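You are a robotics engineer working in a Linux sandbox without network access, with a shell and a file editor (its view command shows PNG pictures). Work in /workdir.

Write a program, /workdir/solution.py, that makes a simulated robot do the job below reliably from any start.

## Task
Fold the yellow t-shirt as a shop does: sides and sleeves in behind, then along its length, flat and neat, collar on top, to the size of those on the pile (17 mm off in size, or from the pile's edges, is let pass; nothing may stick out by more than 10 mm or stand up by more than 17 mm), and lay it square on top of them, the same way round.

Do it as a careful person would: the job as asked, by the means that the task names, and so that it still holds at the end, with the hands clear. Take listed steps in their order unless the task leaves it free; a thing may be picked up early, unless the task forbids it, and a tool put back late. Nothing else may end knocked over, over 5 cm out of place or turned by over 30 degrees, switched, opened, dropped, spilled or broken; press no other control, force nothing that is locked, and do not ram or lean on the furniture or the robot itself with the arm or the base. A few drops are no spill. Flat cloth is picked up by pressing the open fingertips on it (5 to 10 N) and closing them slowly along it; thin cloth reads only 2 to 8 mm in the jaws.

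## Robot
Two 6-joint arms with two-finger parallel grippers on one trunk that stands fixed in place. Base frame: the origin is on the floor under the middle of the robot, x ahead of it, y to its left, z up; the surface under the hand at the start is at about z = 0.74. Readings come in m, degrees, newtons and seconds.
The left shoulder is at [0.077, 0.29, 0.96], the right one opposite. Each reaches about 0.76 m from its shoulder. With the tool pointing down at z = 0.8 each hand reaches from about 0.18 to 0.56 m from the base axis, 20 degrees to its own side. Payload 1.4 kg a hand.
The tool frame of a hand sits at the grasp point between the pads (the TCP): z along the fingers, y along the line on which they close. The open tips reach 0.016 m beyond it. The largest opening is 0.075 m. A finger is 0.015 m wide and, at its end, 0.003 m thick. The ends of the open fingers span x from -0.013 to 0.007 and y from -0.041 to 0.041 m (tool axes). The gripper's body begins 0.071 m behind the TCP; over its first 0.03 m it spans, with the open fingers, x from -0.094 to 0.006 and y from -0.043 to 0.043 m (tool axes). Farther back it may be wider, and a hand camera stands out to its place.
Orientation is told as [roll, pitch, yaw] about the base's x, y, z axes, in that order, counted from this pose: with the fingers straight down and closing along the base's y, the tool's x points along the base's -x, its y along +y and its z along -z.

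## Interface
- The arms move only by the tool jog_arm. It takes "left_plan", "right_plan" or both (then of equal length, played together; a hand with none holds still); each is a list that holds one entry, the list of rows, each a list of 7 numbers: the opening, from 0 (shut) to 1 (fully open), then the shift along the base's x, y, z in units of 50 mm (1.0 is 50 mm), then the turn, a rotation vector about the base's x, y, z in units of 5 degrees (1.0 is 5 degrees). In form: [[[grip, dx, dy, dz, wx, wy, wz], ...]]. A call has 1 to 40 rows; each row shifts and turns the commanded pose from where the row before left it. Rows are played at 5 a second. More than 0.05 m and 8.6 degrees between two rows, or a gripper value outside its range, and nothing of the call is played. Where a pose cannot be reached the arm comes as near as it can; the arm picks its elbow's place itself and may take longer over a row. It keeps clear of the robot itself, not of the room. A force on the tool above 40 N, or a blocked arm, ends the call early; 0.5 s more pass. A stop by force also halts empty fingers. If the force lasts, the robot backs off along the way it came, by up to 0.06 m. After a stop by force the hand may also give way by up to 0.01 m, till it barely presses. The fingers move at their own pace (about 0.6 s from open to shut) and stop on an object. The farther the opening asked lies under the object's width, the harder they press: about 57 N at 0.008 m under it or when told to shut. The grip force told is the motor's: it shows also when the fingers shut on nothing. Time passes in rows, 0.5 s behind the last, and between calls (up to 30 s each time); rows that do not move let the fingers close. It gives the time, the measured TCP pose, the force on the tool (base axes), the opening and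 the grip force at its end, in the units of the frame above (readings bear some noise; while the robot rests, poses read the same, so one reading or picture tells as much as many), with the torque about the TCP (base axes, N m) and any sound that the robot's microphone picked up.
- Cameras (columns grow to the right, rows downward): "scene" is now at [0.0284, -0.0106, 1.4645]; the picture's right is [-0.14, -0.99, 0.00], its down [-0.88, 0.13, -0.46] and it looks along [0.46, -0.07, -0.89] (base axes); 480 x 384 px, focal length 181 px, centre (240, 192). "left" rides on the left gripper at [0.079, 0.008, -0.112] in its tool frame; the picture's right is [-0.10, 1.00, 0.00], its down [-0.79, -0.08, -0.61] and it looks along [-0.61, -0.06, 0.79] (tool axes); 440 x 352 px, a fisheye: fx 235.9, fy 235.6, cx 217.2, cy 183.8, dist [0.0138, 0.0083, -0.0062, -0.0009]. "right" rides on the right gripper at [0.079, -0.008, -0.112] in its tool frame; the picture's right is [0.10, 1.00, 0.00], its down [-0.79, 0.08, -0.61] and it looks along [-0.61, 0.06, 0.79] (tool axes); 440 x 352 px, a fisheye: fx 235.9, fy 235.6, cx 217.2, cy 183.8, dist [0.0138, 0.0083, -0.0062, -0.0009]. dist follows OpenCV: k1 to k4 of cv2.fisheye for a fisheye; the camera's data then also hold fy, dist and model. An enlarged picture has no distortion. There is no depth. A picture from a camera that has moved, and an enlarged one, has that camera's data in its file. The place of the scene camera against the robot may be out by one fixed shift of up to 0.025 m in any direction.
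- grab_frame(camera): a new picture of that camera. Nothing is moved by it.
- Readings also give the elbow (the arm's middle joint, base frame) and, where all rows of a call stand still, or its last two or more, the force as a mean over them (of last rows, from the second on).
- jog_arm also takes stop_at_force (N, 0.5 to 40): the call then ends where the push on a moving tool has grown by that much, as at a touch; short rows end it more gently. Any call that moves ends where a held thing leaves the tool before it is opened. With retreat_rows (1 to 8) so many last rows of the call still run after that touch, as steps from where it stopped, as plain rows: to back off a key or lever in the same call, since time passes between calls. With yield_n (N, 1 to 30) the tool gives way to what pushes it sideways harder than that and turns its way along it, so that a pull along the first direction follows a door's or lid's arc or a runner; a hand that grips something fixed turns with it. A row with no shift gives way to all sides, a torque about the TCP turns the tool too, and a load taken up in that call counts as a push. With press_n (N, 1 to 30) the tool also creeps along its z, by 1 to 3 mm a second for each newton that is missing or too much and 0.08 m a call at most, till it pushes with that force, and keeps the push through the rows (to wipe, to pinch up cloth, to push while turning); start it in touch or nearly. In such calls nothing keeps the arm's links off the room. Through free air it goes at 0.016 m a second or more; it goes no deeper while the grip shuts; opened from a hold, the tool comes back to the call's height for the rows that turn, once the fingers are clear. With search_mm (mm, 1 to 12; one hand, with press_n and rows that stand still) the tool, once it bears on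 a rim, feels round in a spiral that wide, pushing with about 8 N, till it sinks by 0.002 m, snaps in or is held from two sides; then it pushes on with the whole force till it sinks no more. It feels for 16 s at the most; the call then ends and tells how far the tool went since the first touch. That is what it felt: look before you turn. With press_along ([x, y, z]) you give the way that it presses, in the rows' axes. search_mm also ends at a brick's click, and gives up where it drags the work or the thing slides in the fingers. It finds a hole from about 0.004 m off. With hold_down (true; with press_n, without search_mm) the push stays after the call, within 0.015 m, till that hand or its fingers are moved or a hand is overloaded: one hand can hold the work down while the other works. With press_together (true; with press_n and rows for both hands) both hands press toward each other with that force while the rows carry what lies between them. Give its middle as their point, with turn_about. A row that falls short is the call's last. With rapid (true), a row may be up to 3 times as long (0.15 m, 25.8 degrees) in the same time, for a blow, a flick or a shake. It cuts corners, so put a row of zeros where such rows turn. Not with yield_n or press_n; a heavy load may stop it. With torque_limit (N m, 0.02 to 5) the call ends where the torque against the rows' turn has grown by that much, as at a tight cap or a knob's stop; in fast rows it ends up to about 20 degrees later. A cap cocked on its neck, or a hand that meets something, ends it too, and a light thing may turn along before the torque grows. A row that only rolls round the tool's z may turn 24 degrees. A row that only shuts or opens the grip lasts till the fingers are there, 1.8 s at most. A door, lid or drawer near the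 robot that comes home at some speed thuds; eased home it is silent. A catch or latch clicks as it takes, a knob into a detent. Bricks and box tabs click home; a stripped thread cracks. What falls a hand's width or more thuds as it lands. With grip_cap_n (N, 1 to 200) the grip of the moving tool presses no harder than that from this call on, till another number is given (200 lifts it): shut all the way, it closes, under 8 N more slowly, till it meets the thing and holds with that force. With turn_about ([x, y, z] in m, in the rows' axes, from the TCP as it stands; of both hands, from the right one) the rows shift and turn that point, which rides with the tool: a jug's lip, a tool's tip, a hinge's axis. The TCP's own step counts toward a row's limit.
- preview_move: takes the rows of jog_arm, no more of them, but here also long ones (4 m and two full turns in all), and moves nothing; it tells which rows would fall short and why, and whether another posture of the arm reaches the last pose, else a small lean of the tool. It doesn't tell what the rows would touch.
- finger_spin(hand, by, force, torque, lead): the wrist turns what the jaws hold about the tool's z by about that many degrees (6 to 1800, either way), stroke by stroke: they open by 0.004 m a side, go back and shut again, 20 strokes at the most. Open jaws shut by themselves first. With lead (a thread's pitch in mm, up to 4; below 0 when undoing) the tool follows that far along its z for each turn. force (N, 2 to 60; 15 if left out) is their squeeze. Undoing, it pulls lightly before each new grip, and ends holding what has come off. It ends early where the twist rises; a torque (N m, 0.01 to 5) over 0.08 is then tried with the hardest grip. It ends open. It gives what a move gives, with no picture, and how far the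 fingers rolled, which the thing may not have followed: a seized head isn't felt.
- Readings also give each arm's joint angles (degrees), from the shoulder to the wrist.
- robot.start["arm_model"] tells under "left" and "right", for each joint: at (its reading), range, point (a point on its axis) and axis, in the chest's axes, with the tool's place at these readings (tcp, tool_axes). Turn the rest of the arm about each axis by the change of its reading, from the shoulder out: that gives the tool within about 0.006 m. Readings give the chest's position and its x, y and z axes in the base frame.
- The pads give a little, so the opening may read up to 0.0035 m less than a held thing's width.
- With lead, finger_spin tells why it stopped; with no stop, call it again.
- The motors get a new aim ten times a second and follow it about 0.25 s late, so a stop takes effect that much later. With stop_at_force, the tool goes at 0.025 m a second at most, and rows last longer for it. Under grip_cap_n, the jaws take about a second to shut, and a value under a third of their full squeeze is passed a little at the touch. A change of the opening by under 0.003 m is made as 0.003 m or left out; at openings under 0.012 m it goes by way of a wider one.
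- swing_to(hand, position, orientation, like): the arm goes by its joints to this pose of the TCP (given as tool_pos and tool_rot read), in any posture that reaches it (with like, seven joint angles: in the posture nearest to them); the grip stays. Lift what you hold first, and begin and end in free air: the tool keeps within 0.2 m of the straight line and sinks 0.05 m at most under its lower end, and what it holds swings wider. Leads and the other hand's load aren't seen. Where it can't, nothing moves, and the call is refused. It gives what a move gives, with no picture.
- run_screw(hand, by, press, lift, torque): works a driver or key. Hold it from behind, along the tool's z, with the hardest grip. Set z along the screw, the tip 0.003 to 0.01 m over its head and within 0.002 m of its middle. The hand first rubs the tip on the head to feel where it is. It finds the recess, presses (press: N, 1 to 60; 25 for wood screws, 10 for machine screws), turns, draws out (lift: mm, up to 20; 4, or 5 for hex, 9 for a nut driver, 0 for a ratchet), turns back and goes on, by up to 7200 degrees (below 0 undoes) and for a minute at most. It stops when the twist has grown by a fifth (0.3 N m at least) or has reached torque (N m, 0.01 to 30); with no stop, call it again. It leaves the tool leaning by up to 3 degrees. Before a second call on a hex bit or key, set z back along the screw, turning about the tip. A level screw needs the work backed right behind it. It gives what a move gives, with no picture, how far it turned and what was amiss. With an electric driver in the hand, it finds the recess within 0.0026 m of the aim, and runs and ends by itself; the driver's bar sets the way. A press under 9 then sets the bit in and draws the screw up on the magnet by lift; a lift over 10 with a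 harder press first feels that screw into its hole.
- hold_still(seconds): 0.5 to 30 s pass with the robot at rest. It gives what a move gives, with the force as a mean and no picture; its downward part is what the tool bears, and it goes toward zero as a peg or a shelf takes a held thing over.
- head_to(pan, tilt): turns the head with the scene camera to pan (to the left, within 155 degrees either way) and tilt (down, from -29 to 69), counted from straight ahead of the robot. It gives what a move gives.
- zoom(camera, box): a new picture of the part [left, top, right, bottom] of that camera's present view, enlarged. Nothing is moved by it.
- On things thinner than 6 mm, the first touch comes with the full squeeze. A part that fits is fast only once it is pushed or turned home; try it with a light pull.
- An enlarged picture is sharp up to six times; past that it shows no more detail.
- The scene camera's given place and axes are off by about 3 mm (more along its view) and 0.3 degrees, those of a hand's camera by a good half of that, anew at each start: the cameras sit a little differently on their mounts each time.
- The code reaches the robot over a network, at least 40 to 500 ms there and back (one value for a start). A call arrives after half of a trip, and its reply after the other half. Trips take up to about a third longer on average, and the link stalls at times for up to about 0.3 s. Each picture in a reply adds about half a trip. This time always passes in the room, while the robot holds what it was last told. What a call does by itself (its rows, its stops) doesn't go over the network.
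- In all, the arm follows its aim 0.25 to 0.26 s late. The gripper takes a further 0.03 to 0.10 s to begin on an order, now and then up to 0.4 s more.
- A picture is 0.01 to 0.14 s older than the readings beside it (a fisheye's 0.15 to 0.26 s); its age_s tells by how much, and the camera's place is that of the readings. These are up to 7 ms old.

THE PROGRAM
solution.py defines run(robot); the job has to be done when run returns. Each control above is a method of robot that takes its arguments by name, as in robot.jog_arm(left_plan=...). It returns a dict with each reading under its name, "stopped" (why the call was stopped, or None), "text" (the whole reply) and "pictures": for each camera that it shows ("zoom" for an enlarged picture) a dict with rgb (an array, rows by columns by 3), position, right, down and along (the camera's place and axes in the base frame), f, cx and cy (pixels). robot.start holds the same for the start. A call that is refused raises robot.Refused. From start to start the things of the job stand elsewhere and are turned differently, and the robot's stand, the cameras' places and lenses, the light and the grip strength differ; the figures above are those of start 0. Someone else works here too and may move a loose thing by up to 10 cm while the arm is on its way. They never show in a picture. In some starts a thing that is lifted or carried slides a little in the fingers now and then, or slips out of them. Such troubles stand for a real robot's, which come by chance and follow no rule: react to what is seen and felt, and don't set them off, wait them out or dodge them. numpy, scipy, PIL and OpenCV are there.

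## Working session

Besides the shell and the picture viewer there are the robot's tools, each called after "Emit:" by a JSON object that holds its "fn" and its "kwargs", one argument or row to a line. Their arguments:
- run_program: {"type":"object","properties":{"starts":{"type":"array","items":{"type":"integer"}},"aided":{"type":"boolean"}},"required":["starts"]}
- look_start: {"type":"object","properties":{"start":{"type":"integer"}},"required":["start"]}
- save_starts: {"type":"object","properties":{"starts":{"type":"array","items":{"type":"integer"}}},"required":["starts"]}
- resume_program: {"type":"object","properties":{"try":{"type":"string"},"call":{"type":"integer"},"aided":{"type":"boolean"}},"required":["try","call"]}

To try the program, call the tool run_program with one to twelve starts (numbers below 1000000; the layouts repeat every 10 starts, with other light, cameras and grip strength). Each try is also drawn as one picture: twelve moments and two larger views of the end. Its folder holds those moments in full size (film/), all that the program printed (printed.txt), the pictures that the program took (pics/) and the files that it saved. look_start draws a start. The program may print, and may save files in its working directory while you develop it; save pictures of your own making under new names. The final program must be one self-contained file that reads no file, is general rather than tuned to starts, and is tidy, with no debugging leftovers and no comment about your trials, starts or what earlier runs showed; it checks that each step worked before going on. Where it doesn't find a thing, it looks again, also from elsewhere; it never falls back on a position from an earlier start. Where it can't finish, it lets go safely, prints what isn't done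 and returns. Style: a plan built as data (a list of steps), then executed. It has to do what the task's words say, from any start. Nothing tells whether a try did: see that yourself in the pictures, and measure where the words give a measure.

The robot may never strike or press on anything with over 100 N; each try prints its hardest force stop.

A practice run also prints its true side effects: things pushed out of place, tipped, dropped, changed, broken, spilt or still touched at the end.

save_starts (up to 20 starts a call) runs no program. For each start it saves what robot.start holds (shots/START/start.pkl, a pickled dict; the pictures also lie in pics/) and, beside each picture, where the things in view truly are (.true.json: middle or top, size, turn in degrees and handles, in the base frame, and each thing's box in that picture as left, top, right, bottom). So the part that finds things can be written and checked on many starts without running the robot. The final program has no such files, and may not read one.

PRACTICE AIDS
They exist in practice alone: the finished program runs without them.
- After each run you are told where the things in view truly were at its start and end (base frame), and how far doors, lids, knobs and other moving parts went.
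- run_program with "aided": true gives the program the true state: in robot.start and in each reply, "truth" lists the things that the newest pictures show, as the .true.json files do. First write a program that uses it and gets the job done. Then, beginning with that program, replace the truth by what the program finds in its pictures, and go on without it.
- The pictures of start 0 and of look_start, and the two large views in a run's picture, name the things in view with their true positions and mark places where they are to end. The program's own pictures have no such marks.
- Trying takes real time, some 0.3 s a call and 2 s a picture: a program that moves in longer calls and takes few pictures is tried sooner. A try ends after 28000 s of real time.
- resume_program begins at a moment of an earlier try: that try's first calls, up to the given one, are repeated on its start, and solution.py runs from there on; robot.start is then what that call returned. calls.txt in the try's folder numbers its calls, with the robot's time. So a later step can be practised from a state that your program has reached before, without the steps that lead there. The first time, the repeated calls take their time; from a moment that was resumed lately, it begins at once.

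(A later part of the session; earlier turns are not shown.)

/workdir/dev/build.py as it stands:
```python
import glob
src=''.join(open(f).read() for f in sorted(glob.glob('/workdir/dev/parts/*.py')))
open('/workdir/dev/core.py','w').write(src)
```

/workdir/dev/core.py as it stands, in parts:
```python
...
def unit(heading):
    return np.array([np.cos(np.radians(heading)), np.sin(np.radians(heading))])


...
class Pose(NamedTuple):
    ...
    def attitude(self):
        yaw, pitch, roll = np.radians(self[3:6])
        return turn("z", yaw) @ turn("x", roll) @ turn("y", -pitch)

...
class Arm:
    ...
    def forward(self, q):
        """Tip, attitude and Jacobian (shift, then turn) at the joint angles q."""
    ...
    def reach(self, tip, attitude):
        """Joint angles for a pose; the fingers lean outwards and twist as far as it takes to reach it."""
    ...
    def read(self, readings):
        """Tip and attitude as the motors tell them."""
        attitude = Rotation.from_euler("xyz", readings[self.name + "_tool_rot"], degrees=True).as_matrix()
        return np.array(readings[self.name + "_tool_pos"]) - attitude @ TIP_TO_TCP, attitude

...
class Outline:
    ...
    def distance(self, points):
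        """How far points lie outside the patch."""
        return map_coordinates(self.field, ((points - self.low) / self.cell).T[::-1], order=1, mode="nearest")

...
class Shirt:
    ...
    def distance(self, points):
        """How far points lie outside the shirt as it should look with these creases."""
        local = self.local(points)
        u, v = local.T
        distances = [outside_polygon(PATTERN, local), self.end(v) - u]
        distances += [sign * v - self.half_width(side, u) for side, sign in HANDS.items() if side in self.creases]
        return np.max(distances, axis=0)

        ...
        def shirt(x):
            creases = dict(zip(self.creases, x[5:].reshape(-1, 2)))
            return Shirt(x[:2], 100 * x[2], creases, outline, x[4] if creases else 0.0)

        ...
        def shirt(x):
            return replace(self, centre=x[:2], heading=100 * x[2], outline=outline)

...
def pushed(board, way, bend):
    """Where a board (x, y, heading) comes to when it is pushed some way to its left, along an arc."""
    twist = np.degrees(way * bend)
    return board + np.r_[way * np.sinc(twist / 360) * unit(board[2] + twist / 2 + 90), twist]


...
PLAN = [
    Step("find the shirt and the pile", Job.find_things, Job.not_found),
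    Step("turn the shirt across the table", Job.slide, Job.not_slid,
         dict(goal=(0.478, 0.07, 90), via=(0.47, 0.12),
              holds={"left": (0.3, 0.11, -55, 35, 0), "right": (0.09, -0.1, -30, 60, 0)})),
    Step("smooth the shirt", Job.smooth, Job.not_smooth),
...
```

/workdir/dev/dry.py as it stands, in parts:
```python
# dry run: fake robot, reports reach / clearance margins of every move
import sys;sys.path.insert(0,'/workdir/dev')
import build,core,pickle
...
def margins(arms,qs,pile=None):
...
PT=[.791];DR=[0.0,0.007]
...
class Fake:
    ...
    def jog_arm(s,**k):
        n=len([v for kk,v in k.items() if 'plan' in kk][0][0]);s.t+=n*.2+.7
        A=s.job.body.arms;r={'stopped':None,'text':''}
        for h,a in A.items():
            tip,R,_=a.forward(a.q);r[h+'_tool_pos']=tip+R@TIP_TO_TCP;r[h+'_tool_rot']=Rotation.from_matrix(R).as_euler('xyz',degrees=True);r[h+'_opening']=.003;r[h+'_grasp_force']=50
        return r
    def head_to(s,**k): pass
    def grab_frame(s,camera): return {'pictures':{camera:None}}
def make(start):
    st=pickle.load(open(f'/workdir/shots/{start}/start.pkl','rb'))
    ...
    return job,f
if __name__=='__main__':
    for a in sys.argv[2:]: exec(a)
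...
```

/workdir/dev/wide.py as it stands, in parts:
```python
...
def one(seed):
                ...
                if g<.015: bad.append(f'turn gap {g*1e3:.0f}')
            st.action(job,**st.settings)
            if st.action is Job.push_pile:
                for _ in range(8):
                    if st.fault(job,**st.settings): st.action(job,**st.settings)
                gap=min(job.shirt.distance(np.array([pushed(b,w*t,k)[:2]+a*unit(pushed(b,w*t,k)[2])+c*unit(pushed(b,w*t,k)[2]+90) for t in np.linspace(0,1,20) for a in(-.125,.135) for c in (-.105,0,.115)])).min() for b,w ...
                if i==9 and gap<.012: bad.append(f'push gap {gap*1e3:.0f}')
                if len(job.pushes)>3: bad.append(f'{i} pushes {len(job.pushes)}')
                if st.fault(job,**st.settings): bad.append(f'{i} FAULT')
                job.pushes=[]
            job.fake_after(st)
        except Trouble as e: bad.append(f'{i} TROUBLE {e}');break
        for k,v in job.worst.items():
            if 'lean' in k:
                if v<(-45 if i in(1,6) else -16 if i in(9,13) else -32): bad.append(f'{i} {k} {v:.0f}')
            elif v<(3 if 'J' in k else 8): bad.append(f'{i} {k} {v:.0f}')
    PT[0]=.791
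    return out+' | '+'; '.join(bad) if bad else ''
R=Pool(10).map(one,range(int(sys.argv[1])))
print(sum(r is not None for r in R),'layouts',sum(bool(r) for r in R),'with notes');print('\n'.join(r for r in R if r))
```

```bash
cd /workdir; nproc; python - <<'E'
p='dev/dry.py';s=open(p).read()
s=s.replace("    def head_to(s,**k): pass\n","    def head_to(s,**k): pass\n    def hold_still(s,**k): return s.jog_arm(left_plan=[[0]])\n");open(p,'w').write(s)
p='dev/wide.py';s=open(p).read()
s=s.replace("except Trouble as e: bad.append(f'{i} TROUBLE {e}');break","except Trouble as e: bad.append(f'{i} TROUBLE {e} {[(b.round(2).tolist(),round(w,2),round(k,1)) for b,w,k in job.pushes]}');break")
s=s.replace("Pool(10).map(one,range(int(sys.argv[1])))","Pool(3).map(one,eval(sys.argv[1]),1)")
open(p,'w').write(s)
E
export OMP_NUM_THREADS=1 OPENBLAS_NUM_THREADS=1; time python dev/wide.py 'range(80)'
```

```text
2
63 layouts 23 with notes
1 shirt [512. 140.] -21 pile [ 532. -429.] -5 gap0 171 | 9 rpile 5; 9 rlean -18
8 shirt [486. 147.] -11 pile [ 508. -357.] -7 gap0 117 | push gap -7; 9 pushes 4
9 shirt [562.   7.] 6 pile [ 507. -377.] 28 gap0 34 | 7 rpile 6
11 shirt [458.  50.] 6 pile [ 394. -451.] 29 gap0 137 | 13 rlean -21
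13 shirt [561. 121.] 19 pile [ 429. -460.] 30 gap0 202 | 13 rlean -21
16 shirt [519.  36.] -24 pile [ 442. -389.] -33 gap0 44 | 9 pushes 4
20 shirt [479.  42.] -23 pile [ 468. -417.] -29 gap0 46 | 9 pushes 4; 9 rpile -12; 9 rlean -22
29 shirt [447.  51.] 1 pile [ 430. -453.] -33 gap0 158 | push gap 12
35 shirt [487.  42.] 26 pile [ 532. -457.] -34 gap0 135 | 9 TROUBLE the right hand cannot reach [ 0.82 -0.55  0.88] [([0.53, -0.46, -33.94], np.float64(0.2), np.float64(3.7)), ([0.58, -0.27, 8.39], np.float64(-0.24), np.float64(-3.7))]
41 shirt [574. 104.] -22 pile [ 514. -360.] -10 gap0 75 | push gap -5; 9 pushes 4; 9 rpile -29; 9 rlean -31
42 shirt [548.  38.] 22 pile [ 495. -458.] 32 gap0 136 | 13 rlean -18
44 shirt [457.   2.] -6 pile [ 535. -449.] 24 gap0 51 | 9 rpile 1
47 shirt [544. 101.] -2 pile [ 406. -344.] -12 gap0 125 | 7 rpile 6
49 shirt [491.  69.] -6 pile [ 484. -385.] -33 gap0 85 | push gap 7; 9 pushes 4; 9 rpile 4; 9 rlean -17; 13 pushes 4; 13 rplate -8; 13 rlean -17
50 shirt [550. 117.] 3 pile [ 536. -439.] 10 gap0 166 | 9 rpile 3
51 shirt [572.  11.] -15 pile [ 423. -368.] -19 gap0 42 | 7 rpile 8
53 shirt [442.  94.] -10 pile [ 530. -456.] 11 gap0 161 | 9 rpile 4
58 shirt [483. 126.] -15 pile [ 421. -360.] -24 gap0 114 | 7 rpile 4; push gap 9
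64 shirt [572.  55.] -26 pile [ 438. -358.] -28 gap0 59 | 9 pushes 4
68 shirt [508. 120.] 10 pile [ 484. -343.] 13 gap0 103 | 7 rpile -1; 8 rpile -1
70 shirt [493.  95.] -11 pile [ 535. -374.] -3 gap0 81 | push gap -3; 9 pushes 4
71 shirt [475.  56.] 16 pile [ 485. -443.] -31 gap0 147 | push gap 8; 9 pushes 4; 9 rpile 8; 13 pushes 4; 13 rlean -17
73 shirt [509.  11.] -14 pile [ 538. -441.] -32 gap0 40 | push gap 8; 9 pushes 4; 9 rpile -32; 9 rlean -32; 13 pushes 4; 13 rplate -6; 13 rlean -28
real	3m18.959s
user	6m14.472s
sys	0m1.009s
```

```bash
cd /workdir; cat > dev/pushsim.py <<'E'
# planner-only harness: ideal board, real arm kinematics at a few points of each push
import os;os.environ['OMP_NUM_THREADS']=os.environ['OPENBLAS_NUM_THREADS']='1'
import sys,time;sys.path.insert(0,'/workdir/dev')
from dry import *
from multiprocessing import Pool
REAL=[(.484,-.418,16),(.436,-.368,13),(.503,-.436,20),(.451,-.359,-12),(.469,-.4,-8),(.433,-.383,1),(.513,-.392,-3),(.473,-.44,-30),(.412,-.434,1),(.514,-.449,27)]
def layout(seed):
    if seed<10: return np.array(REAL[seed])
    rng=np.random.default_rng(seed);return np.array([rng.uniform(.40,.53),rng.uniform(-.46,-.35),rng.uniform(-34,34)])
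def corners(b): return np.array([b[:2]+a*unit(b[2])+c*unit(b[2]+90) for a in(-.125,0,.135) for c in (-.105,0,.115)])
def one(seed,noise=0):
    job,f=make(0);job.verbose=False;b=layout(seed);rng=np.random.default_rng(seed);PT[0]=.791
    def put(b):
        job.pile=replace(job.pile,heading=b[2]);job.pile=replace(job.pile,centre=job.pile.centre+b[:2]-job.pile.middle)
    put(b);job.shirt=replace(job.pile,heading=10);job.shirt=replace(job.shirt,centre=job.shirt.centre+[.685,.005]-job.shirt.middle)
    A=job.body.arms;arm=A['right'];ql=A['left'].reach(np.array([.24,.53,.92]),np.eye(3));rec=[];job.body.hover=lambda *a:None;job.body.park=lambda:None
    def move(w):
        l=sys._getframe(1).f_locals;m=dict(rpile=999,rplate=999,lean=0,gap=999,edge=999,dist=0,J6=99)
        for t,c in(0,.041),(0,0),(.5,0),(1,0),(1,.039):
            p=l['fingers'](t,c);q=arm.reach(np.array(p[:3]),p.attitude);s=pushed(l['board'],t*l['way'],l['bend']);put(s)
            M=margins(A,{'left':ql,'right':q},job.pile);m['rpile']=min(m['rpile'],M['rpile']);m['rplate']=min(m['rplate'],M['rplate']);m['J6']=min(m['J6'],M['rJ6'])
            m['lean']=max(m['lean'],np.degrees(Rotation.from_matrix(arm.forward(q)[1]@p.attitude.T).magnitude()));m['dist']=max(m['dist'],norm(p.xy-arm.shoulder[:2])*1e3)
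        for t in np.linspace(0,1,8):
            C=corners(pushed(l['board'],t*l['way'],l['bend']));m['edge']=min(m['edge'],(C[:,1].min()+.645)*1e3,(C[:,0].min()-.17)*1e3)
            if not job.laid: m['gap']=min(m['gap'],job.shirt.distance(C).min()*1e3)
        put(l['board']);rec.append((job.laid,l['board'],l['way'],l['bend'],m))
    job.body.move=move
    def look():
        l=sys._getframe(1).f_locals
        if 'fingers' in l: put(pushed(l['board'],l['way']-noise*np.sign(l['way'])*rng.uniform(-.005,.015),l['bend']*(1-noise*rng.uniform(0,.12)))+noise*rng.normal(0,1,3)*[.004,.002,1.2])
        return job.pile
    job.look_at_pile=look;bad=[];t0=time.process_time()
    for i in 9,13:
        st=PLAN[i]
        try:
            for _ in range(10):
                if st.fault(job,**st.settings): st.action(job,**st.settings);job.slant=0
            if st.fault(job,**st.settings): bad.append(f'{i} FAULT')
        except Trouble as e: bad.append(f'{i} {e}');break
        job.laid=True;PT[0]=.826
    return seed,b,rec,bad,time.process_time()-t0
def show(r):
    print(r[0],r[1].round(3),r[3],f'{r[4]:.1f}s')
    for laid,b,w,k,m in r[2]: print('    ','back' if laid else 'to  ',(b*[1e3,1e3,1]).round(),f'way {w*1e3:.0f} bend {k:.1f}',' '.join(f'{a}={v:.0f}' for a,v in m.items()))
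def worst(r): return {k:(max if k in('lean','dist') else min)(x[4][k] for x in r[2]) for k in r[2][0][4]}
if __name__=='__main__':
    for a in sys.argv[4:]: exec(a)
    R=Pool(2).starmap(one,[(s,float(sys.argv[3])) for s in eval(sys.argv[1])],1);n=0
    for r in R:
        w=worst(r);flag=r[3] or w['rpile']<5 or w['rplate']<5 or w['gap']<5 or w['edge']<0 or len(r[2])>8;n+=bool(flag)
        if sys.argv[2]=='all' or flag and sys.argv[2]=='bad': show(r)
        elif flag: print(r[0],r[1].round(3).tolist(),r[3],len(r[2]),' '.join(f'{a}={v:.0f}' for a,v in w.items()))
    print(n,'of',len(R),'flagged; pushes',np.mean([len(r[2]) for r in R]),'cpu',np.mean([r[4] for r in R]))
E
time python dev/pushsim.py 'range(10)' all 0; time python dev/pushsim.py 'range(10,90)' bad 0
```

```text
0 [ 0.484 -0.418 16.   ] [] 0.2s
     to   [ 484. -418.   16.] way 187 bend -0.2 rpile=37 rplate=244 lean=0 gap=44 edge=92 dist=530 J6=54
     to   [ 435. -238.   14.] way 187 bend -0.2 rpile=39 rplate=199 lean=0 gap=42 edge=79 dist=416 J6=25
     back [394. -55.  12.] way -187 bend -0.2 rpile=5 rplate=131 lean=0 gap=999 edge=79 dist=491 J6=47
     back [ 435. -237.   14.] way -187 bend -0.2 rpile=5 rplate=162 lean=0 gap=999 edge=91 dist=394 J6=16
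1 [ 0.436 -0.368 13.   ] [] 0.2s
     to   [ 436. -368.   13.] way 158 bend -0.4 rpile=39 rplate=205 lean=0 gap=63 edge=93 dist=456 J6=48
     to   [ 405. -214.   10.] way 158 bend -0.2 rpile=39 rplate=180 lean=0 gap=55 edge=73 dist=371 J6=21
     back [382. -57.   7.] way -157 bend -0.3 rpile=5 rplate=135 lean=0 gap=999 edge=73 dist=489 J6=55
     back [ 406. -213.   10.] way -158 bend -0.3 rpile=5 rplate=148 lean=0 gap=999 edge=93 dist=392 J6=29
2 [ 0.503 -0.436 20.   ] [] 0.2s
     to   [ 503. -436.   20.] way 198 bend -0.3 rpile=20 rplate=249 lean=0 gap=43 edge=68 dist=561 J6=57
     to   [ 442. -248.   16.] way 198 bend -0.4 rpile=39 rplate=198 lean=0 gap=42 edge=78 dist=427 J6=25
     back [394. -55.  12.] way -198 bend -0.4 rpile=5 rplate=128 lean=0 gap=999 edge=78 dist=490 J6=43
     back [ 441. -247.   16.] way -198 bend -0.4 rpile=5 rplate=158 lean=0 gap=999 edge=67 dist=404 J6=9
3 [  0.451  -0.359 -12.   ] [] 0.3s
     to   [ 451. -359.  -12.] way 173 bend 3.7 rpile=39 rplate=252 lean=0 gap=22 edge=101 dist=491 J6=44
     to   [ 432. -190.   25.] way 141 bend -1.8 rpile=39 rplate=172 lean=0 gap=38 edge=77 dist=412 J6=24
     back [390. -56.  10.] way -144 bend -1.7 rpile=5 rplate=103 lean=0 gap=999 edge=77 dist=476 J6=44
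     back [ 433. -193.   24.] way -170 bend 3.7 rpile=5 rplate=183 lean=0 gap=999 edge=101 dist=489 J6=41
4 [ 0.469 -0.4   -8.   ] [] 0.3s
     to   [ 469. -400.   -8.] way 183 bend 3.1 rpile=39 rplate=276 lean=0 gap=31 edge=110 dist=508 J6=51
     to   [ 442. -221.   25.] way 174 bend -1.5 rpile=39 rplate=176 lean=0 gap=38 edge=77 dist=431 J6=24
     back [390. -56.  10.] way -174 bend -1.5 rpile=5 rplate=114 lean=0 gap=999 edge=77 dist=479 J6=38
     back [ 442. -221.   25.] way -183 bend 3.1 rpile=5 rplate=178 lean=0 gap=999 edge=110 dist=482 J6=37
5 [ 0.433 -0.383  1.   ] [] 0.2s
     to   [ 433. -383.    1.] way 165 bend 0.6 rpile=39 rplate=229 lean=0 gap=42 edge=114 dist=446 J6=45
     to   [ 422. -219.    7.] way 165 bend 0.5 rpile=39 rplate=210 lean=0 gap=42 edge=79 dist=390 J6=26
     back [395. -55.  12.] way -165 bend 0.6 rpile=5 rplate=141 lean=0 gap=999 edge=79 dist=499 J6=56
     back [ 421. -218.    7.] way -165 bend 0.6 rpile=5 rplate=188 lean=0 gap=999 edge=114 dist=419 J6=38
6 [ 0.513 -0.392 -3.   ] [] 0.5s
     to   [ 513. -392.   -3.] way 187 bend 3.7 rpile=14 rplate=317 lean=5 gap=24 edge=121 dist=564 J6=45
     to   [ 460. -216.   37.] way 176 bend -2.6 rpile=39 rplate=156 lean=0 gap=25 edge=77 dist=458 J6=23
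     back [390. -56.  10.] way -178 bend -2.6 rpile=5 rplate=79 lean=0 gap=999 edge=77 dist=464 J6=25
     back [ 460. -218.   37.] way -186 bend 3.7 rpile=4 rplate=162 lean=2 gap=999 edge=121 dist=527 J6=26
7 [  0.473  -0.44  -30.   ] [] 2.5s
     to   [ 473. -440.  -30.] way 160 bend 3.7 rpile=20 rplate=200 lean=0 gap=62 edge=47 dist=538 J6=36
     to   [ 509. -287.    4.] way -50 bend -2.0 rpile=39 rplate=233 lean=0 gap=62 edge=185 dist=439 J6=34
     to   [ 514. -336.   10.] way 145 bend 3.4 rpile=14 rplate=312 lean=4 gap=10 edge=117 dist=564 J6=51
     to   [ 456. -204.   38.] way 164 bend -3.0 rpile=39 rplate=148 lean=0 gap=28 edge=76 dist=451 J6=23
     back [390. -56.  10.] way -125 bend -3.7 rpile=5 rplate=38 lean=0 gap=999 edge=75 dist=447 J6=34
     back [ 439. -170.   37.] way -144 bend 3.7 rpile=5 rplate=141 lean=0 gap=999 edge=100 dist=503 J6=32
     back [ 491. -302.    6.] way -144 bend 3.7 rpile=4 rplate=317 lean=4 gap=999 edge=50 dist=529 J6=40
8 [ 0.412 -0.434  1.   ] [] 0.2s
     to   [ 412. -434.    1.] way 189 bend 0.3 rpile=39 rplate=201 lean=0 gap=59 edge=101 dist=454 J6=48
     to   [ 404. -245.    4.] way 189 bend 0.4 rpile=39 rplate=190 lean=0 gap=53 edge=75 dist=370 J6=21
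     back [384. -57.   8.] way -189 bend 0.3 rpile=5 rplate=143 lean=0 gap=999 edge=75 dist=496 J6=56
     back [ 404. -245.    4.] way -189 bend 0.3 rpile=5 rplate=177 lean=0 gap=999 edge=101 dist=393 J6=31
9 [ 0.514 -0.449 27.   ] [] 0.3s
     to   [ 514. -449.   27.] way 207 bend -0.8 rpile=10 rplate=238 lean=5 gap=56 edge=46 dist=585 J6=61
     to   [ 435. -258.   18.] way 207 bend -0.7 rpile=39 rplate=182 lean=0 gap=50 edge=76 dist=423 J6=23
     back [388. -57.   9.] way -207 bend -0.8 rpile=5 rplate=128 lean=0 gap=999 edge=76 dist=486 J6=41
     back [ 435. -258.   18.] way -207 bend -0.8 rpile=5 rplate=141 lean=7 gap=999 edge=46 dist=403 J6=6
3 of 10 flagged; pushes 4.3 cpu 0.4786683429
16 [  0.474  -0.413 -27.603] [] 1.5s
     to   [ 474. -413.  -28.] way 156 bend 3.7 rpile=30 rplate=210 lean=0 gap=33 edge=77 dist=531 J6=35
     to   [ 503. -262.    5.] way -167 bend -3.7 rpile=33 rplate=175 lean=25 gap=33 edge=71 dist=406 J6=7
     to   [ 568. -413.   41.] way 201 bend -1.3 rpile=-17 rplate=257 lean=16 gap=44 edge=71 dist=635 J6=66
     to   [ 457. -245.   26.] way 201 bend -1.3 rpile=39 rplate=184 lean=0 gap=35 edge=78 dist=454 J6=25
     back [393. -55.  11.] way -114 bend -3.7 rpile=5 rplate=39 lean=0 gap=999 edge=76 dist=446 J6=37
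     back [ 438. -160.   35.] way -135 bend 3.7 rpile=5 rplate=144 lean=0 gap=999 edge=99 dist=502 J6=34
     back [ 486. -284.    7.] way -135 bend 3.7 rpile=5 rplate=308 lean=3 gap=999 edge=81 dist=522 J6=42
23 [  0.49   -0.389 -25.252] [] 1.2s
     to   [ 490. -389.  -25.] way 140 bend 3.7 rpile=19 rplate=236 lean=1 gap=29 edge=103 dist=539 J6=34
     to   [ 515. -253.    4.] way -148 bend -3.7 rpile=39 rplate=175 lean=14 gap=29 edge=97 dist=423 J6=6
     to   [ 565. -390.   36.] way 189 bend -0.9 rpile=-8 rplate=272 lean=13 gap=28 edge=97 dist=620 J6=63
     to   [ 468. -228.   26.] way 189 bend -1.1 rpile=39 rplate=200 lean=0 gap=22 edge=82 dist=465 J6=28
     back [402. -52.  15.] way -103 bend -3.7 rpile=5 rplate=45 lean=0 gap=999 edge=82 dist=444 J6=36
     back [ 446. -144.   37.] way -131 bend 3.7 rpile=5 rplate=148 lean=0 gap=999 edge=107 dist=514 J6=34
     back [ 496. -264.    9.] way -131 bend 3.7 rpile=3 rplate=312 lean=5 gap=999 edge=108 dist=534 J6=42
27 [  0.491  -0.425 -25.759] [] 2.9s
     to   [ 491. -425.  -26.] way 158 bend 3.7 rpile=18 rplate=234 lean=2 gap=38 edge=66 dist=549 J6=37
     to   [ 515. -271.    8.] way -62 bend -2.4 rpile=39 rplate=216 lean=0 gap=38 edge=178 dist=435 J6=27
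     to   [ 528. -332.   16.] way 137 bend 3.1 rpile=9 rplate=310 lean=7 gap=13 edge=124 dist=580 J6=56
     to   [ 464. -212.   40.] way 174 bend -3.0 rpile=39 rplate=147 lean=0 gap=25 edge=76 dist=463 J6=23
     back [390. -56.  10.] way -131 bend -3.7 rpile=5 rplate=39 lean=0 gap=999 edge=75 dist=447 J6=31
     back [ 443. -175.   38.] way -135 bend 3.7 rpile=5 rplate=140 lean=0 gap=999 edge=104 dist=502 J6=30
     back [ 496. -297.    9.] way -135 bend 3.7 rpile=3 rplate=308 lean=5 gap=999 edge=72 dist=534 J6=38
35 [ 0.444 -0.41  29.58 ] [] 0.4s
     to   [ 444. -410.   30.] way 186 bend -3.0 rpile=39 rplate=128 lean=0 gap=49 edge=82 dist=488 J6=42
     to   [ 401. -232.   -3.] way 176 bend 1.2 rpile=39 rplate=193 lean=0 gap=45 edge=77 dist=391 J6=24
     back [390. -56.  10.] way -176 bend 1.2 rpile=5 rplate=151 lean=1 gap=999 edge=77 dist=505 J6=62
     back [ 401. -231.   -2.] way -185 bend -3.0 rpile=5 rplate=75 lean=7 gap=999 edge=83 dist=369 J6=6
37 [  0.492  -0.387 -29.308] [] 6.4s
     to   [ 492. -387.  -29.] way 134 bend 3.7 rpile=19 rplate=221 lean=2 gap=51 edge=100 dist=539 J6=30
     to   [ 526. -259.   -1.] way -86 bend -3.0 rpile=39 rplate=220 lean=0 gap=51 edge=168 dist=460 J6=28
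     to   [ 536. -345.   14.] way 147 bend 3.3 rpile=4 rplate=313 lean=10 gap=15 edge=128 dist=593 J6=55
     to   [ 468. -217.   42.] way 181 bend -3.1 rpile=39 rplate=146 lean=0 gap=23 edge=76 dist=471 J6=23
     back [390. -56.  10.] way 113 bend 3.0 rpile=5 rplate=211 lean=0 gap=999 edge=16 dist=480 J6=24
     back [352.  49.  30.] way -149 bend -1.8 rpile=5 rplate=5 lean=0 gap=999 edge=16 dist=504 J6=35
     back [442. -69.  45.] way -173 bend 3.7 rpile=-0 rplate=115 lean=9 gap=999 edge=103 dist=553 J6=33
     back [ 519. -220.    9.] way -173 bend 3.7 rpile=-2 rplate=319 lean=11 gap=999 edge=101 dist=556 J6=44
39 [  0.465  -0.401 -24.761] [] 1.4s
     to   [ 465. -401.  -25.] way 144 bend 3.7 rpile=39 rplate=213 lean=0 gap=28 edge=92 dist=517 J6=37
     to   [ 489. -260.    6.] way -143 bend -3.7 rpile=39 rplate=149 lean=15 gap=28 edge=94 dist=392 J6=7
     to   [ 539. -392.   36.] way 185 bend -1.2 rpile=5 rplate=247 lean=7 gap=44 edge=94 dist=595 J6=62
     to   [ 447. -232.   24.] way 185 bend -1.2 rpile=39 rplate=184 lean=0 gap=39 edge=78 dist=438 J6=24
     back [392. -56.  11.] way -109 bend -3.7 rpile=5 rplate=39 lean=0 gap=999 edge=76 dist=446 J6=40
     back [ 433. -156.   34.] way -259 bend 3.7 rpile=5 rplate=145 lean=1 gap=999 edge=96 dist=514 J6=36
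41 [  0.524  -0.376 -25.434] [] 5.6s
     to   [ 524. -376.  -25.] way 109 bend 3.7 rpile=15 rplate=269 lean=7 gap=42 edge=117 dist=561 J6=27
     to   [ 550. -271.   -2.] way -93 bend -3.2 rpile=39 rplate=236 lean=0 gap=42 edge=149 dist=477 J6=24
     to   [ 560. -363.   14.] way 157 bend 3.5 rpile=-9 rplate=318 lean=17 gap=12 edge=142 dist=626 J6=56
     to   [ 482. -229.   46.] way 199 bend -3.1 rpile=39 rplate=144 lean=0 gap=22 edge=76 dist=495 J6=23
     back [390. -56.  10.] way 125 bend 3.1 rpile=5 rplate=205 lean=0 gap=999 edge=8 dist=488 J6=24
     back [345.  60.  32.] way -155 bend -2.1 rpile=5 rplate=-13 lean=0 gap=999 edge=8 dist=502 J6=29
     back [448. -56.  51.] way -177 bend 3.7 rpile=-4 rplate=103 lean=12 gap=999 edge=110 dist=569 J6=29
     back [ 540. -203.   13.] way -177 bend 3.7 rpile=-7 rplate=315 lean=17 gap=999 edge=118 dist=582 J6=41
43 [  0.485  -0.455 -32.638] [] 4.8s
     to   [ 485. -455.  -33.] way 173 bend 3.7 rpile=15 rplate=202 lean=4 gap=68 edge=29 dist=557 J6=33
     to   [ 527. -290.    4.] way -60 bend -2.4 rpile=39 rplate=238 lean=0 gap=68 edge=167 dist=449 J6=29
     to   [ 535. -349.   12.] way 151 bend 3.4 rpile=4 rplate=313 lean=10 gap=19 edge=128 dist=593 J6=54
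     to   [ 468. -216.   42.] way 180 bend -3.0 rpile=39 rplate=146 lean=0 gap=23 edge=76 dist=471 J6=23
     back [390. -56.  10.] way 66 bend 3.0 rpile=5 rplate=230 lean=0 gap=999 edge=44 dist=456 J6=24
     back [372.   7.  21.] way -170 bend -2.0 rpile=5 rplate=49 lean=0 gap=999 edge=44 dist=492 J6=31
     back [ 459. -138.   41.] way -170 bend 3.7 rpile=2 rplate=148 lean=5 gap=999 edge=120 dist=540 J6=30
     back [ 523. -293.    4.] way -170 bend 3.7 rpile=-2 rplate=333 lean=11 gap=999 edge=29 dist=559 J6=40
46 [  0.518  -0.452 -15.465] [] 0.8s
     to   [ 518. -452.  -15.] way 252 bend 3.7 rpile=12 rplate=301 lean=8 gap=9 edge=56 dist=572 J6=40
     to   [ 471. -214.   38.] way 178 bend -2.5 rpile=39 rplate=168 lean=0 gap=20 edge=79 dist=473 J6=26
     back [396. -54.  12.] way -182 bend -2.4 rpile=5 rplate=92 lean=0 gap=999 edge=79 dist=467 J6=23
     back [ 471. -218.   37.] way -247 bend 3.7 rpile=-2 rplate=171 lean=9 gap=999 edge=57 dist=558 J6=24
51 [  0.523  -0.426 -16.666] [] 2.5s
     to   [ 523. -426.  -17.] way 165 bend 3.7 rpile=11 rplate=305 lean=6 gap=8 edge=79 dist=573 J6=36
     to   [ 520. -263.   18.] way -62 bend -2.3 rpile=39 rplate=198 lean=0 gap=8 edge=174 dist=417 J6=17
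     to   [ 544. -321.   26.] way 121 bend 2.5 rpile=2 rplate=308 lean=10 gap=13 edge=135 dist=598 J6=64
     to   [ 475. -223.   44.] way 189 bend -3.1 rpile=39 rplate=145 lean=0 gap=20 edge=76 dist=483 J6=23
     back [390. -56.  10.] way -151 bend -3.7 rpile=5 rplate=43 lean=0 gap=999 edge=75 dist=447 J6=23
     back [ 456. -190.   42.] way -257 bend 3.7 rpile=-1 rplate=138 lean=8 gap=999 edge=84 dist=553 J6=24
55 [  0.508  -0.364 -19.151] [] 6.2s
     to   [ 508. -364.  -19.] way 109 bend 3.7 rpile=18 rplate=279 lean=3 gap=35 edge=137 dist=546 J6=34
     to   [ 522. -257.    4.] way -82 bend -2.8 rpile=39 rplate=212 lean=0 gap=35 edge=170 dist=448 J6=25
     to   [ 538. -337.   17.] way 139 bend 3.1 rpile=4 rplate=311 lean=10 gap=10 edge=130 dist=593 J6=57
     to   [ 469. -218.   42.] way 182 bend -3.1 rpile=39 rplate=146 lean=0 gap=22 edge=76 dist=473 J6=23
     back [390. -56.  10.] way 89 bend 3.0 rpile=5 rplate=222 lean=0 gap=999 edge=31 dist=468 J6=24
     back [363.  28.  25.] way -148 bend -2.1 rpile=5 rplate=24 lean=0 gap=999 edge=31 dist=495 J6=34
     back [447. -94.  44.] way -146 bend 3.7 rpile=2 rplate=125 lean=5 gap=999 edge=107 dist=540 J6=33
     back [ 515. -221.   13.] way -146 bend 3.7 rpile=-1 rplate=304 lean=11 gap=999 edge=138 dist=557 J6=41
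56 [ 0.494 -0.458 32.694] [] 0.3s
     to   [ 494. -458.   33.] way 211 bend -2.1 rpile=17 rplate=194 lean=1 gap=51 edge=31 dist=572 J6=54
     to   [ 422. -261.    8.] way 208 bend 0.2 rpile=39 rplate=198 lean=0 gap=50 edge=77 dist=398 J6=24
     back [390. -56.  10.] way -207 bend 0.2 rpile=5 rplate=138 lean=0 gap=999 edge=77 dist=495 J6=50
     back [ 422. -261.    8.] way -211 bend -2.1 rpile=5 rplate=140 lean=18 gap=999 edge=31 dist=363 J6=7
59 [  0.476  -0.369 -26.048] [] 4.6s
     to   [ 476. -369.  -26.] way 128 bend 3.7 rpile=39 rplate=219 lean=0 gap=28 edge=122 dist=519 J6=32
     to   [ 504. -245.    1.] way -80 bend -2.7 rpile=39 rplate=204 lean=0 gap=28 edge=189 dist=445 J6=32
     to   [ 514. -324.   14.] way 135 bend 3.1 rpile=15 rplate=310 lean=3 gap=17 edge=117 dist=561 J6=53
     to   [ 456. -204.   38.] way 163 bend -3.0 rpile=39 rplate=148 lean=0 gap=28 edge=76 dist=450 J6=23
     back [390. -56.  10.] way 96 bend 2.9 rpile=5 rplate=216 lean=0 gap=999 edge=27 dist=468 J6=24
     back [360.  35.  26.] way -139 bend -1.8 rpile=5 rplate=25 lean=0 gap=999 edge=27 dist=503 J6=39
     back [436. -80.  40.] way -154 bend 3.7 rpile=3 rplate=125 lean=5 gap=999 edge=96 dist=536 J6=37
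     back [ 498. -219.    8.] way -154 bend 3.7 rpile=2 rplate=308 lean=7 gap=999 edge=123 dist=537 J6=46
64 [  0.523  -0.402 -29.532] [] 6.9s
     to   [ 523. -402.  -30.] way 133 bend 3.7 rpile=12 rplate=251 lean=9 gap=46 edge=85 dist=572 J6=27
     to   [ 558. -275.   -1.] way -93 bend -3.2 rpile=39 rplate=241 lean=0 gap=46 edge=143 dist=479 J6=21
     to   [ 569. -367.   16.] way 159 bend 3.5 rpile=-15 rplate=319 lean=20 gap=10 edge=143 dist=638 J6=58
     to   [ 488. -234.   47.] way 206 bend -3.1 rpile=39 rplate=144 lean=0 gap=24 edge=76 dist=504 J6=23
     back [390. -56.  10.] way 121 bend 3.3 rpile=5 rplate=211 lean=0 gap=999 edge=8 dist=494 J6=24
     back [346.  56.  33.] way -164 bend -1.9 rpile=5 rplate=-13 lean=0 gap=999 edge=8 dist=499 J6=28
     back [455. -66.  51.] way -186 bend 3.7 rpile=-5 rplate=110 lean=13 gap=999 edge=117 dist=573 J6=28
     back [ 549. -222.   11.] way -186 bend 3.7 rpile=-8 rplate=329 lean=18 gap=999 edge=86 dist=587 J6=41
66 [  0.52   -0.384 -29.04 ] [] 5.3s
     to   [ 520. -384.  -29.] way 117 bend 3.7 rpile=15 rplate=251 lean=7 gap=45 edge=104 dist=561 J6=25
     to   [ 553. -273.   -4.] way -95 bend -3.2 rpile=39 rplate=240 lean=0 gap=45 edge=147 dist=483 J6=25
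     to   [ 561. -367.   13.] way 160 bend 3.6 rpile=-10 rplate=318 lean=18 gap=10 edge=143 dist=628 J6=56
     to   [ 483. -230.   46.] way 200 bend -3.1 rpile=39 rplate=144 lean=0 gap=22 edge=76 dist=496 J6=23
     back [390. -56.  10.] way 136 bend 3.0 rpile=5 rplate=197 lean=0 gap=999 edge=3 dist=488 J6=24
     back [340.  69.  33.] way -157 bend -2.1 rpile=5 rplate=-17 lean=1 gap=999 edge=3 dist=506 J6=29
     back [446. -46.  52.] way -188 bend 3.7 rpile=-5 rplate=97 lean=14 gap=999 edge=109 dist=576 J6=29
     back [ 544. -202.   12.] way -188 bend 3.7 rpile=-8 rplate=320 lean=17 gap=999 edge=105 dist=584 J6=42
72 [  0.509  -0.459 -18.262] [] 1.1s
     to   [ 509. -459.  -18.] way 131 bend 3.7 rpile=12 rplate=286 lean=6 gap=92 edge=44 dist=570 J6=38
     to   [ 519. -330.   10.] way 133 bend 3.7 rpile=12 rplate=319 lean=6 gap=10 edge=127 dist=571 J6=49
     to   [ 466. -210.   38.] way 173 bend -2.6 rpile=39 rplate=164 lean=0 gap=19 edge=79 dist=466 J6=25
     back [395. -54.  12.] way -178 bend -2.5 rpile=5 rplate=88 lean=0 gap=999 edge=79 dist=466 J6=25
     back [ 467. -215.   37.] way -258 bend 3.7 rpile=-1 rplate=168 lean=9 gap=999 edge=45 dist=556 J6=25
77 [  0.502  -0.399 -17.416] [] 2.9s
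     to   [ 502. -399.  -17.] way 144 bend 3.7 rpile=18 rplate=288 lean=2 gap=11 edge=105 dist=550 J6=38
     to   [ 508. -257.   13.] way -62 bend -2.3 rpile=39 rplate=197 lean=0 gap=11 edge=185 dist=421 J6=24
     to   [ 526. -317.   21.] way 123 bend 2.7 rpile=11 rplate=307 lean=5 gap=12 edge=124 dist=575 J6=59
     to   [ 463. -212.   40.] way 174 bend -3.0 rpile=39 rplate=147 lean=0 gap=25 edge=76 dist=463 J6=23
     back [390. -56.  10.] way -134 bend -3.7 rpile=5 rplate=40 lean=0 gap=999 edge=75 dist=447 J6=30
     back [ 445. -177.   39.] way -240 bend 3.7 rpile=4 rplate=140 lean=4 gap=999 edge=105 dist=532 J6=30
79 [ 0.52  -0.452 28.77 ] [] 0.2s
     to   [ 520. -452.   29.] way 209 bend -0.9 rpile=6 rplate=238 lean=7 gap=57 edge=41 dist=593 J6=61
     to   [ 436. -261.   18.] way 210 bend -0.8 rpile=39 rplate=180 lean=0 gap=51 edge=76 dist=425 J6=22
     back [387. -57.   9.] way -209 bend -0.8 rpile=5 rplate=127 lean=0 gap=999 edge=76 dist=485 J6=40
     back [ 436. -260.   19.] way -209 bend -0.8 rpile=5 rplate=138 lean=10 gap=999 edge=41 dist=406 J6=6
80 [  0.496  -0.458 -31.509] [] 4.6s
     to   [ 496. -458.  -32.] way 176 bend 3.7 rpile=13 rplate=224 lean=6 gap=64 edge=27 dist=568 J6=34
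     to   [ 534. -289.    6.] way -63 bend -2.5 rpile=39 rplate=237 lean=0 gap=64 edge=160 dist=449 J6=26
     to   [ 545. -351.   15.] way 150 bend 3.3 rpile=-1 rplate=314 lean=13 gap=19 edge=134 dist=605 J6=56
     to   [ 474. -222.   43.] way 188 bend -3.1 rpile=39 rplate=145 lean=0 gap=20 edge=76 dist=480 J6=23
     back [390. -56.  10.] way 66 bend 3.0 rpile=5 rplate=231 lean=0 gap=999 edge=44 dist=457 J6=24
     back [372.   7.  21.] way -174 bend -2.1 rpile=5 rplate=47 lean=0 gap=999 edge=44 dist=491 J6=29
     back [ 463. -140.   42.] way -171 bend 3.7 rpile=1 rplate=146 lean=6 gap=999 edge=123 dist=544 J6=29
     back [ 531. -294.    6.] way -171 bend 3.7 rpile=-4 rplate=340 lean=13 gap=999 edge=28 dist=568 J6=39
81 [ 0.456 -0.437 28.019] [] 0.4s
     to   [ 456. -437.   28.] way 198 bend -2.4 rpile=38 rplate=160 lean=0 gap=51 edge=57 dist=517 J6=47
     to   [ 408. -247.    1.] way 192 bend 0.8 rpile=39 rplate=205 lean=0 gap=47 edge=77 dist=385 J6=24
     back [390. -56.  10.] way -192 bend 0.8 rpile=5 rplate=147 lean=0 gap=999 edge=77 dist=501 J6=58
     back [ 408. -247.    1.] way -197 bend -2.4 rpile=5 rplate=106 lean=9 gap=999 edge=57 dist=368 J6=6
82 [  0.53   -0.366 -19.197] [] 6.1s
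     to   [ 530. -366.  -19.] way 100 bend 3.7 rpile=14 rplate=311 lean=7 gap=51 edge=135 dist=565 J6=27
     to   [ 545. -268.    2.] way -89 bend -3.0 rpile=39 rplate=228 lean=0 gap=55 edge=152 dist=464 J6=21
     to   [ 560. -356.   17.] way 150 bend 3.3 rpile=-8 rplate=316 lean=16 gap=17 edge=142 dist=623 J6=59
     to   [ 482. -229.   46.] way 199 bend -3.1 rpile=39 rplate=144 lean=0 gap=22 edge=76 dist=494 J6=23
     back [390. -56.  10.] way 103 bend 3.2 rpile=5 rplate=219 lean=0 gap=999 edge=21 dist=481 J6=24
     back [356.  40.  29.] way -155 bend -2.2 rpile=5 rplate=4 lean=0 gap=999 edge=21 dist=494 J6=29
     back [452. -80.  48.] way -157 bend 3.7 rpile=-1 rplate=115 lean=9 gap=999 edge=113 dist=555 J6=29
     back [ 533. -212.   15.] way -157 bend 3.7 rpile=-6 rplate=307 lean=15 gap=999 edge=137 dist=578 J6=39
87 [  0.474  -0.374 -22.277] [] 1.3s
     to   [ 474. -374.  -22.] way 139 bend 3.7 rpile=39 rplate=232 lean=0 gap=3 edge=123 dist=520 J6=36
     to   [ 492. -237.    7.] way -150 bend -3.7 rpile=39 rplate=154 lean=16 gap=3 edge=111 dist=402 J6=7
     to   [ 551. -374.   39.] way 179 bend -1.3 rpile=1 rplate=254 lean=9 gap=40 edge=111 dist=603 J6=63
     to   [ 454. -223.   26.] way 179 bend -1.4 rpile=39 rplate=188 lean=0 gap=33 edge=79 dist=447 J6=26
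     back [396. -54.  12.] way -102 bend -3.7 rpile=5 rplate=41 lean=0 gap=999 edge=78 dist=446 J6=40
     back [ 435. -148.   34.] way -239 bend 3.7 rpile=5 rplate=148 lean=1 gap=999 edge=97 dist=515 J6=37
22 of 80 flagged; pushes 4.825 cpu 1.1005094923874998
real	0m4.396s
user	0m5.677s
sys	0m0.213s

real	0m49.114s
user	1m29.225s
sys	0m0.210s
```

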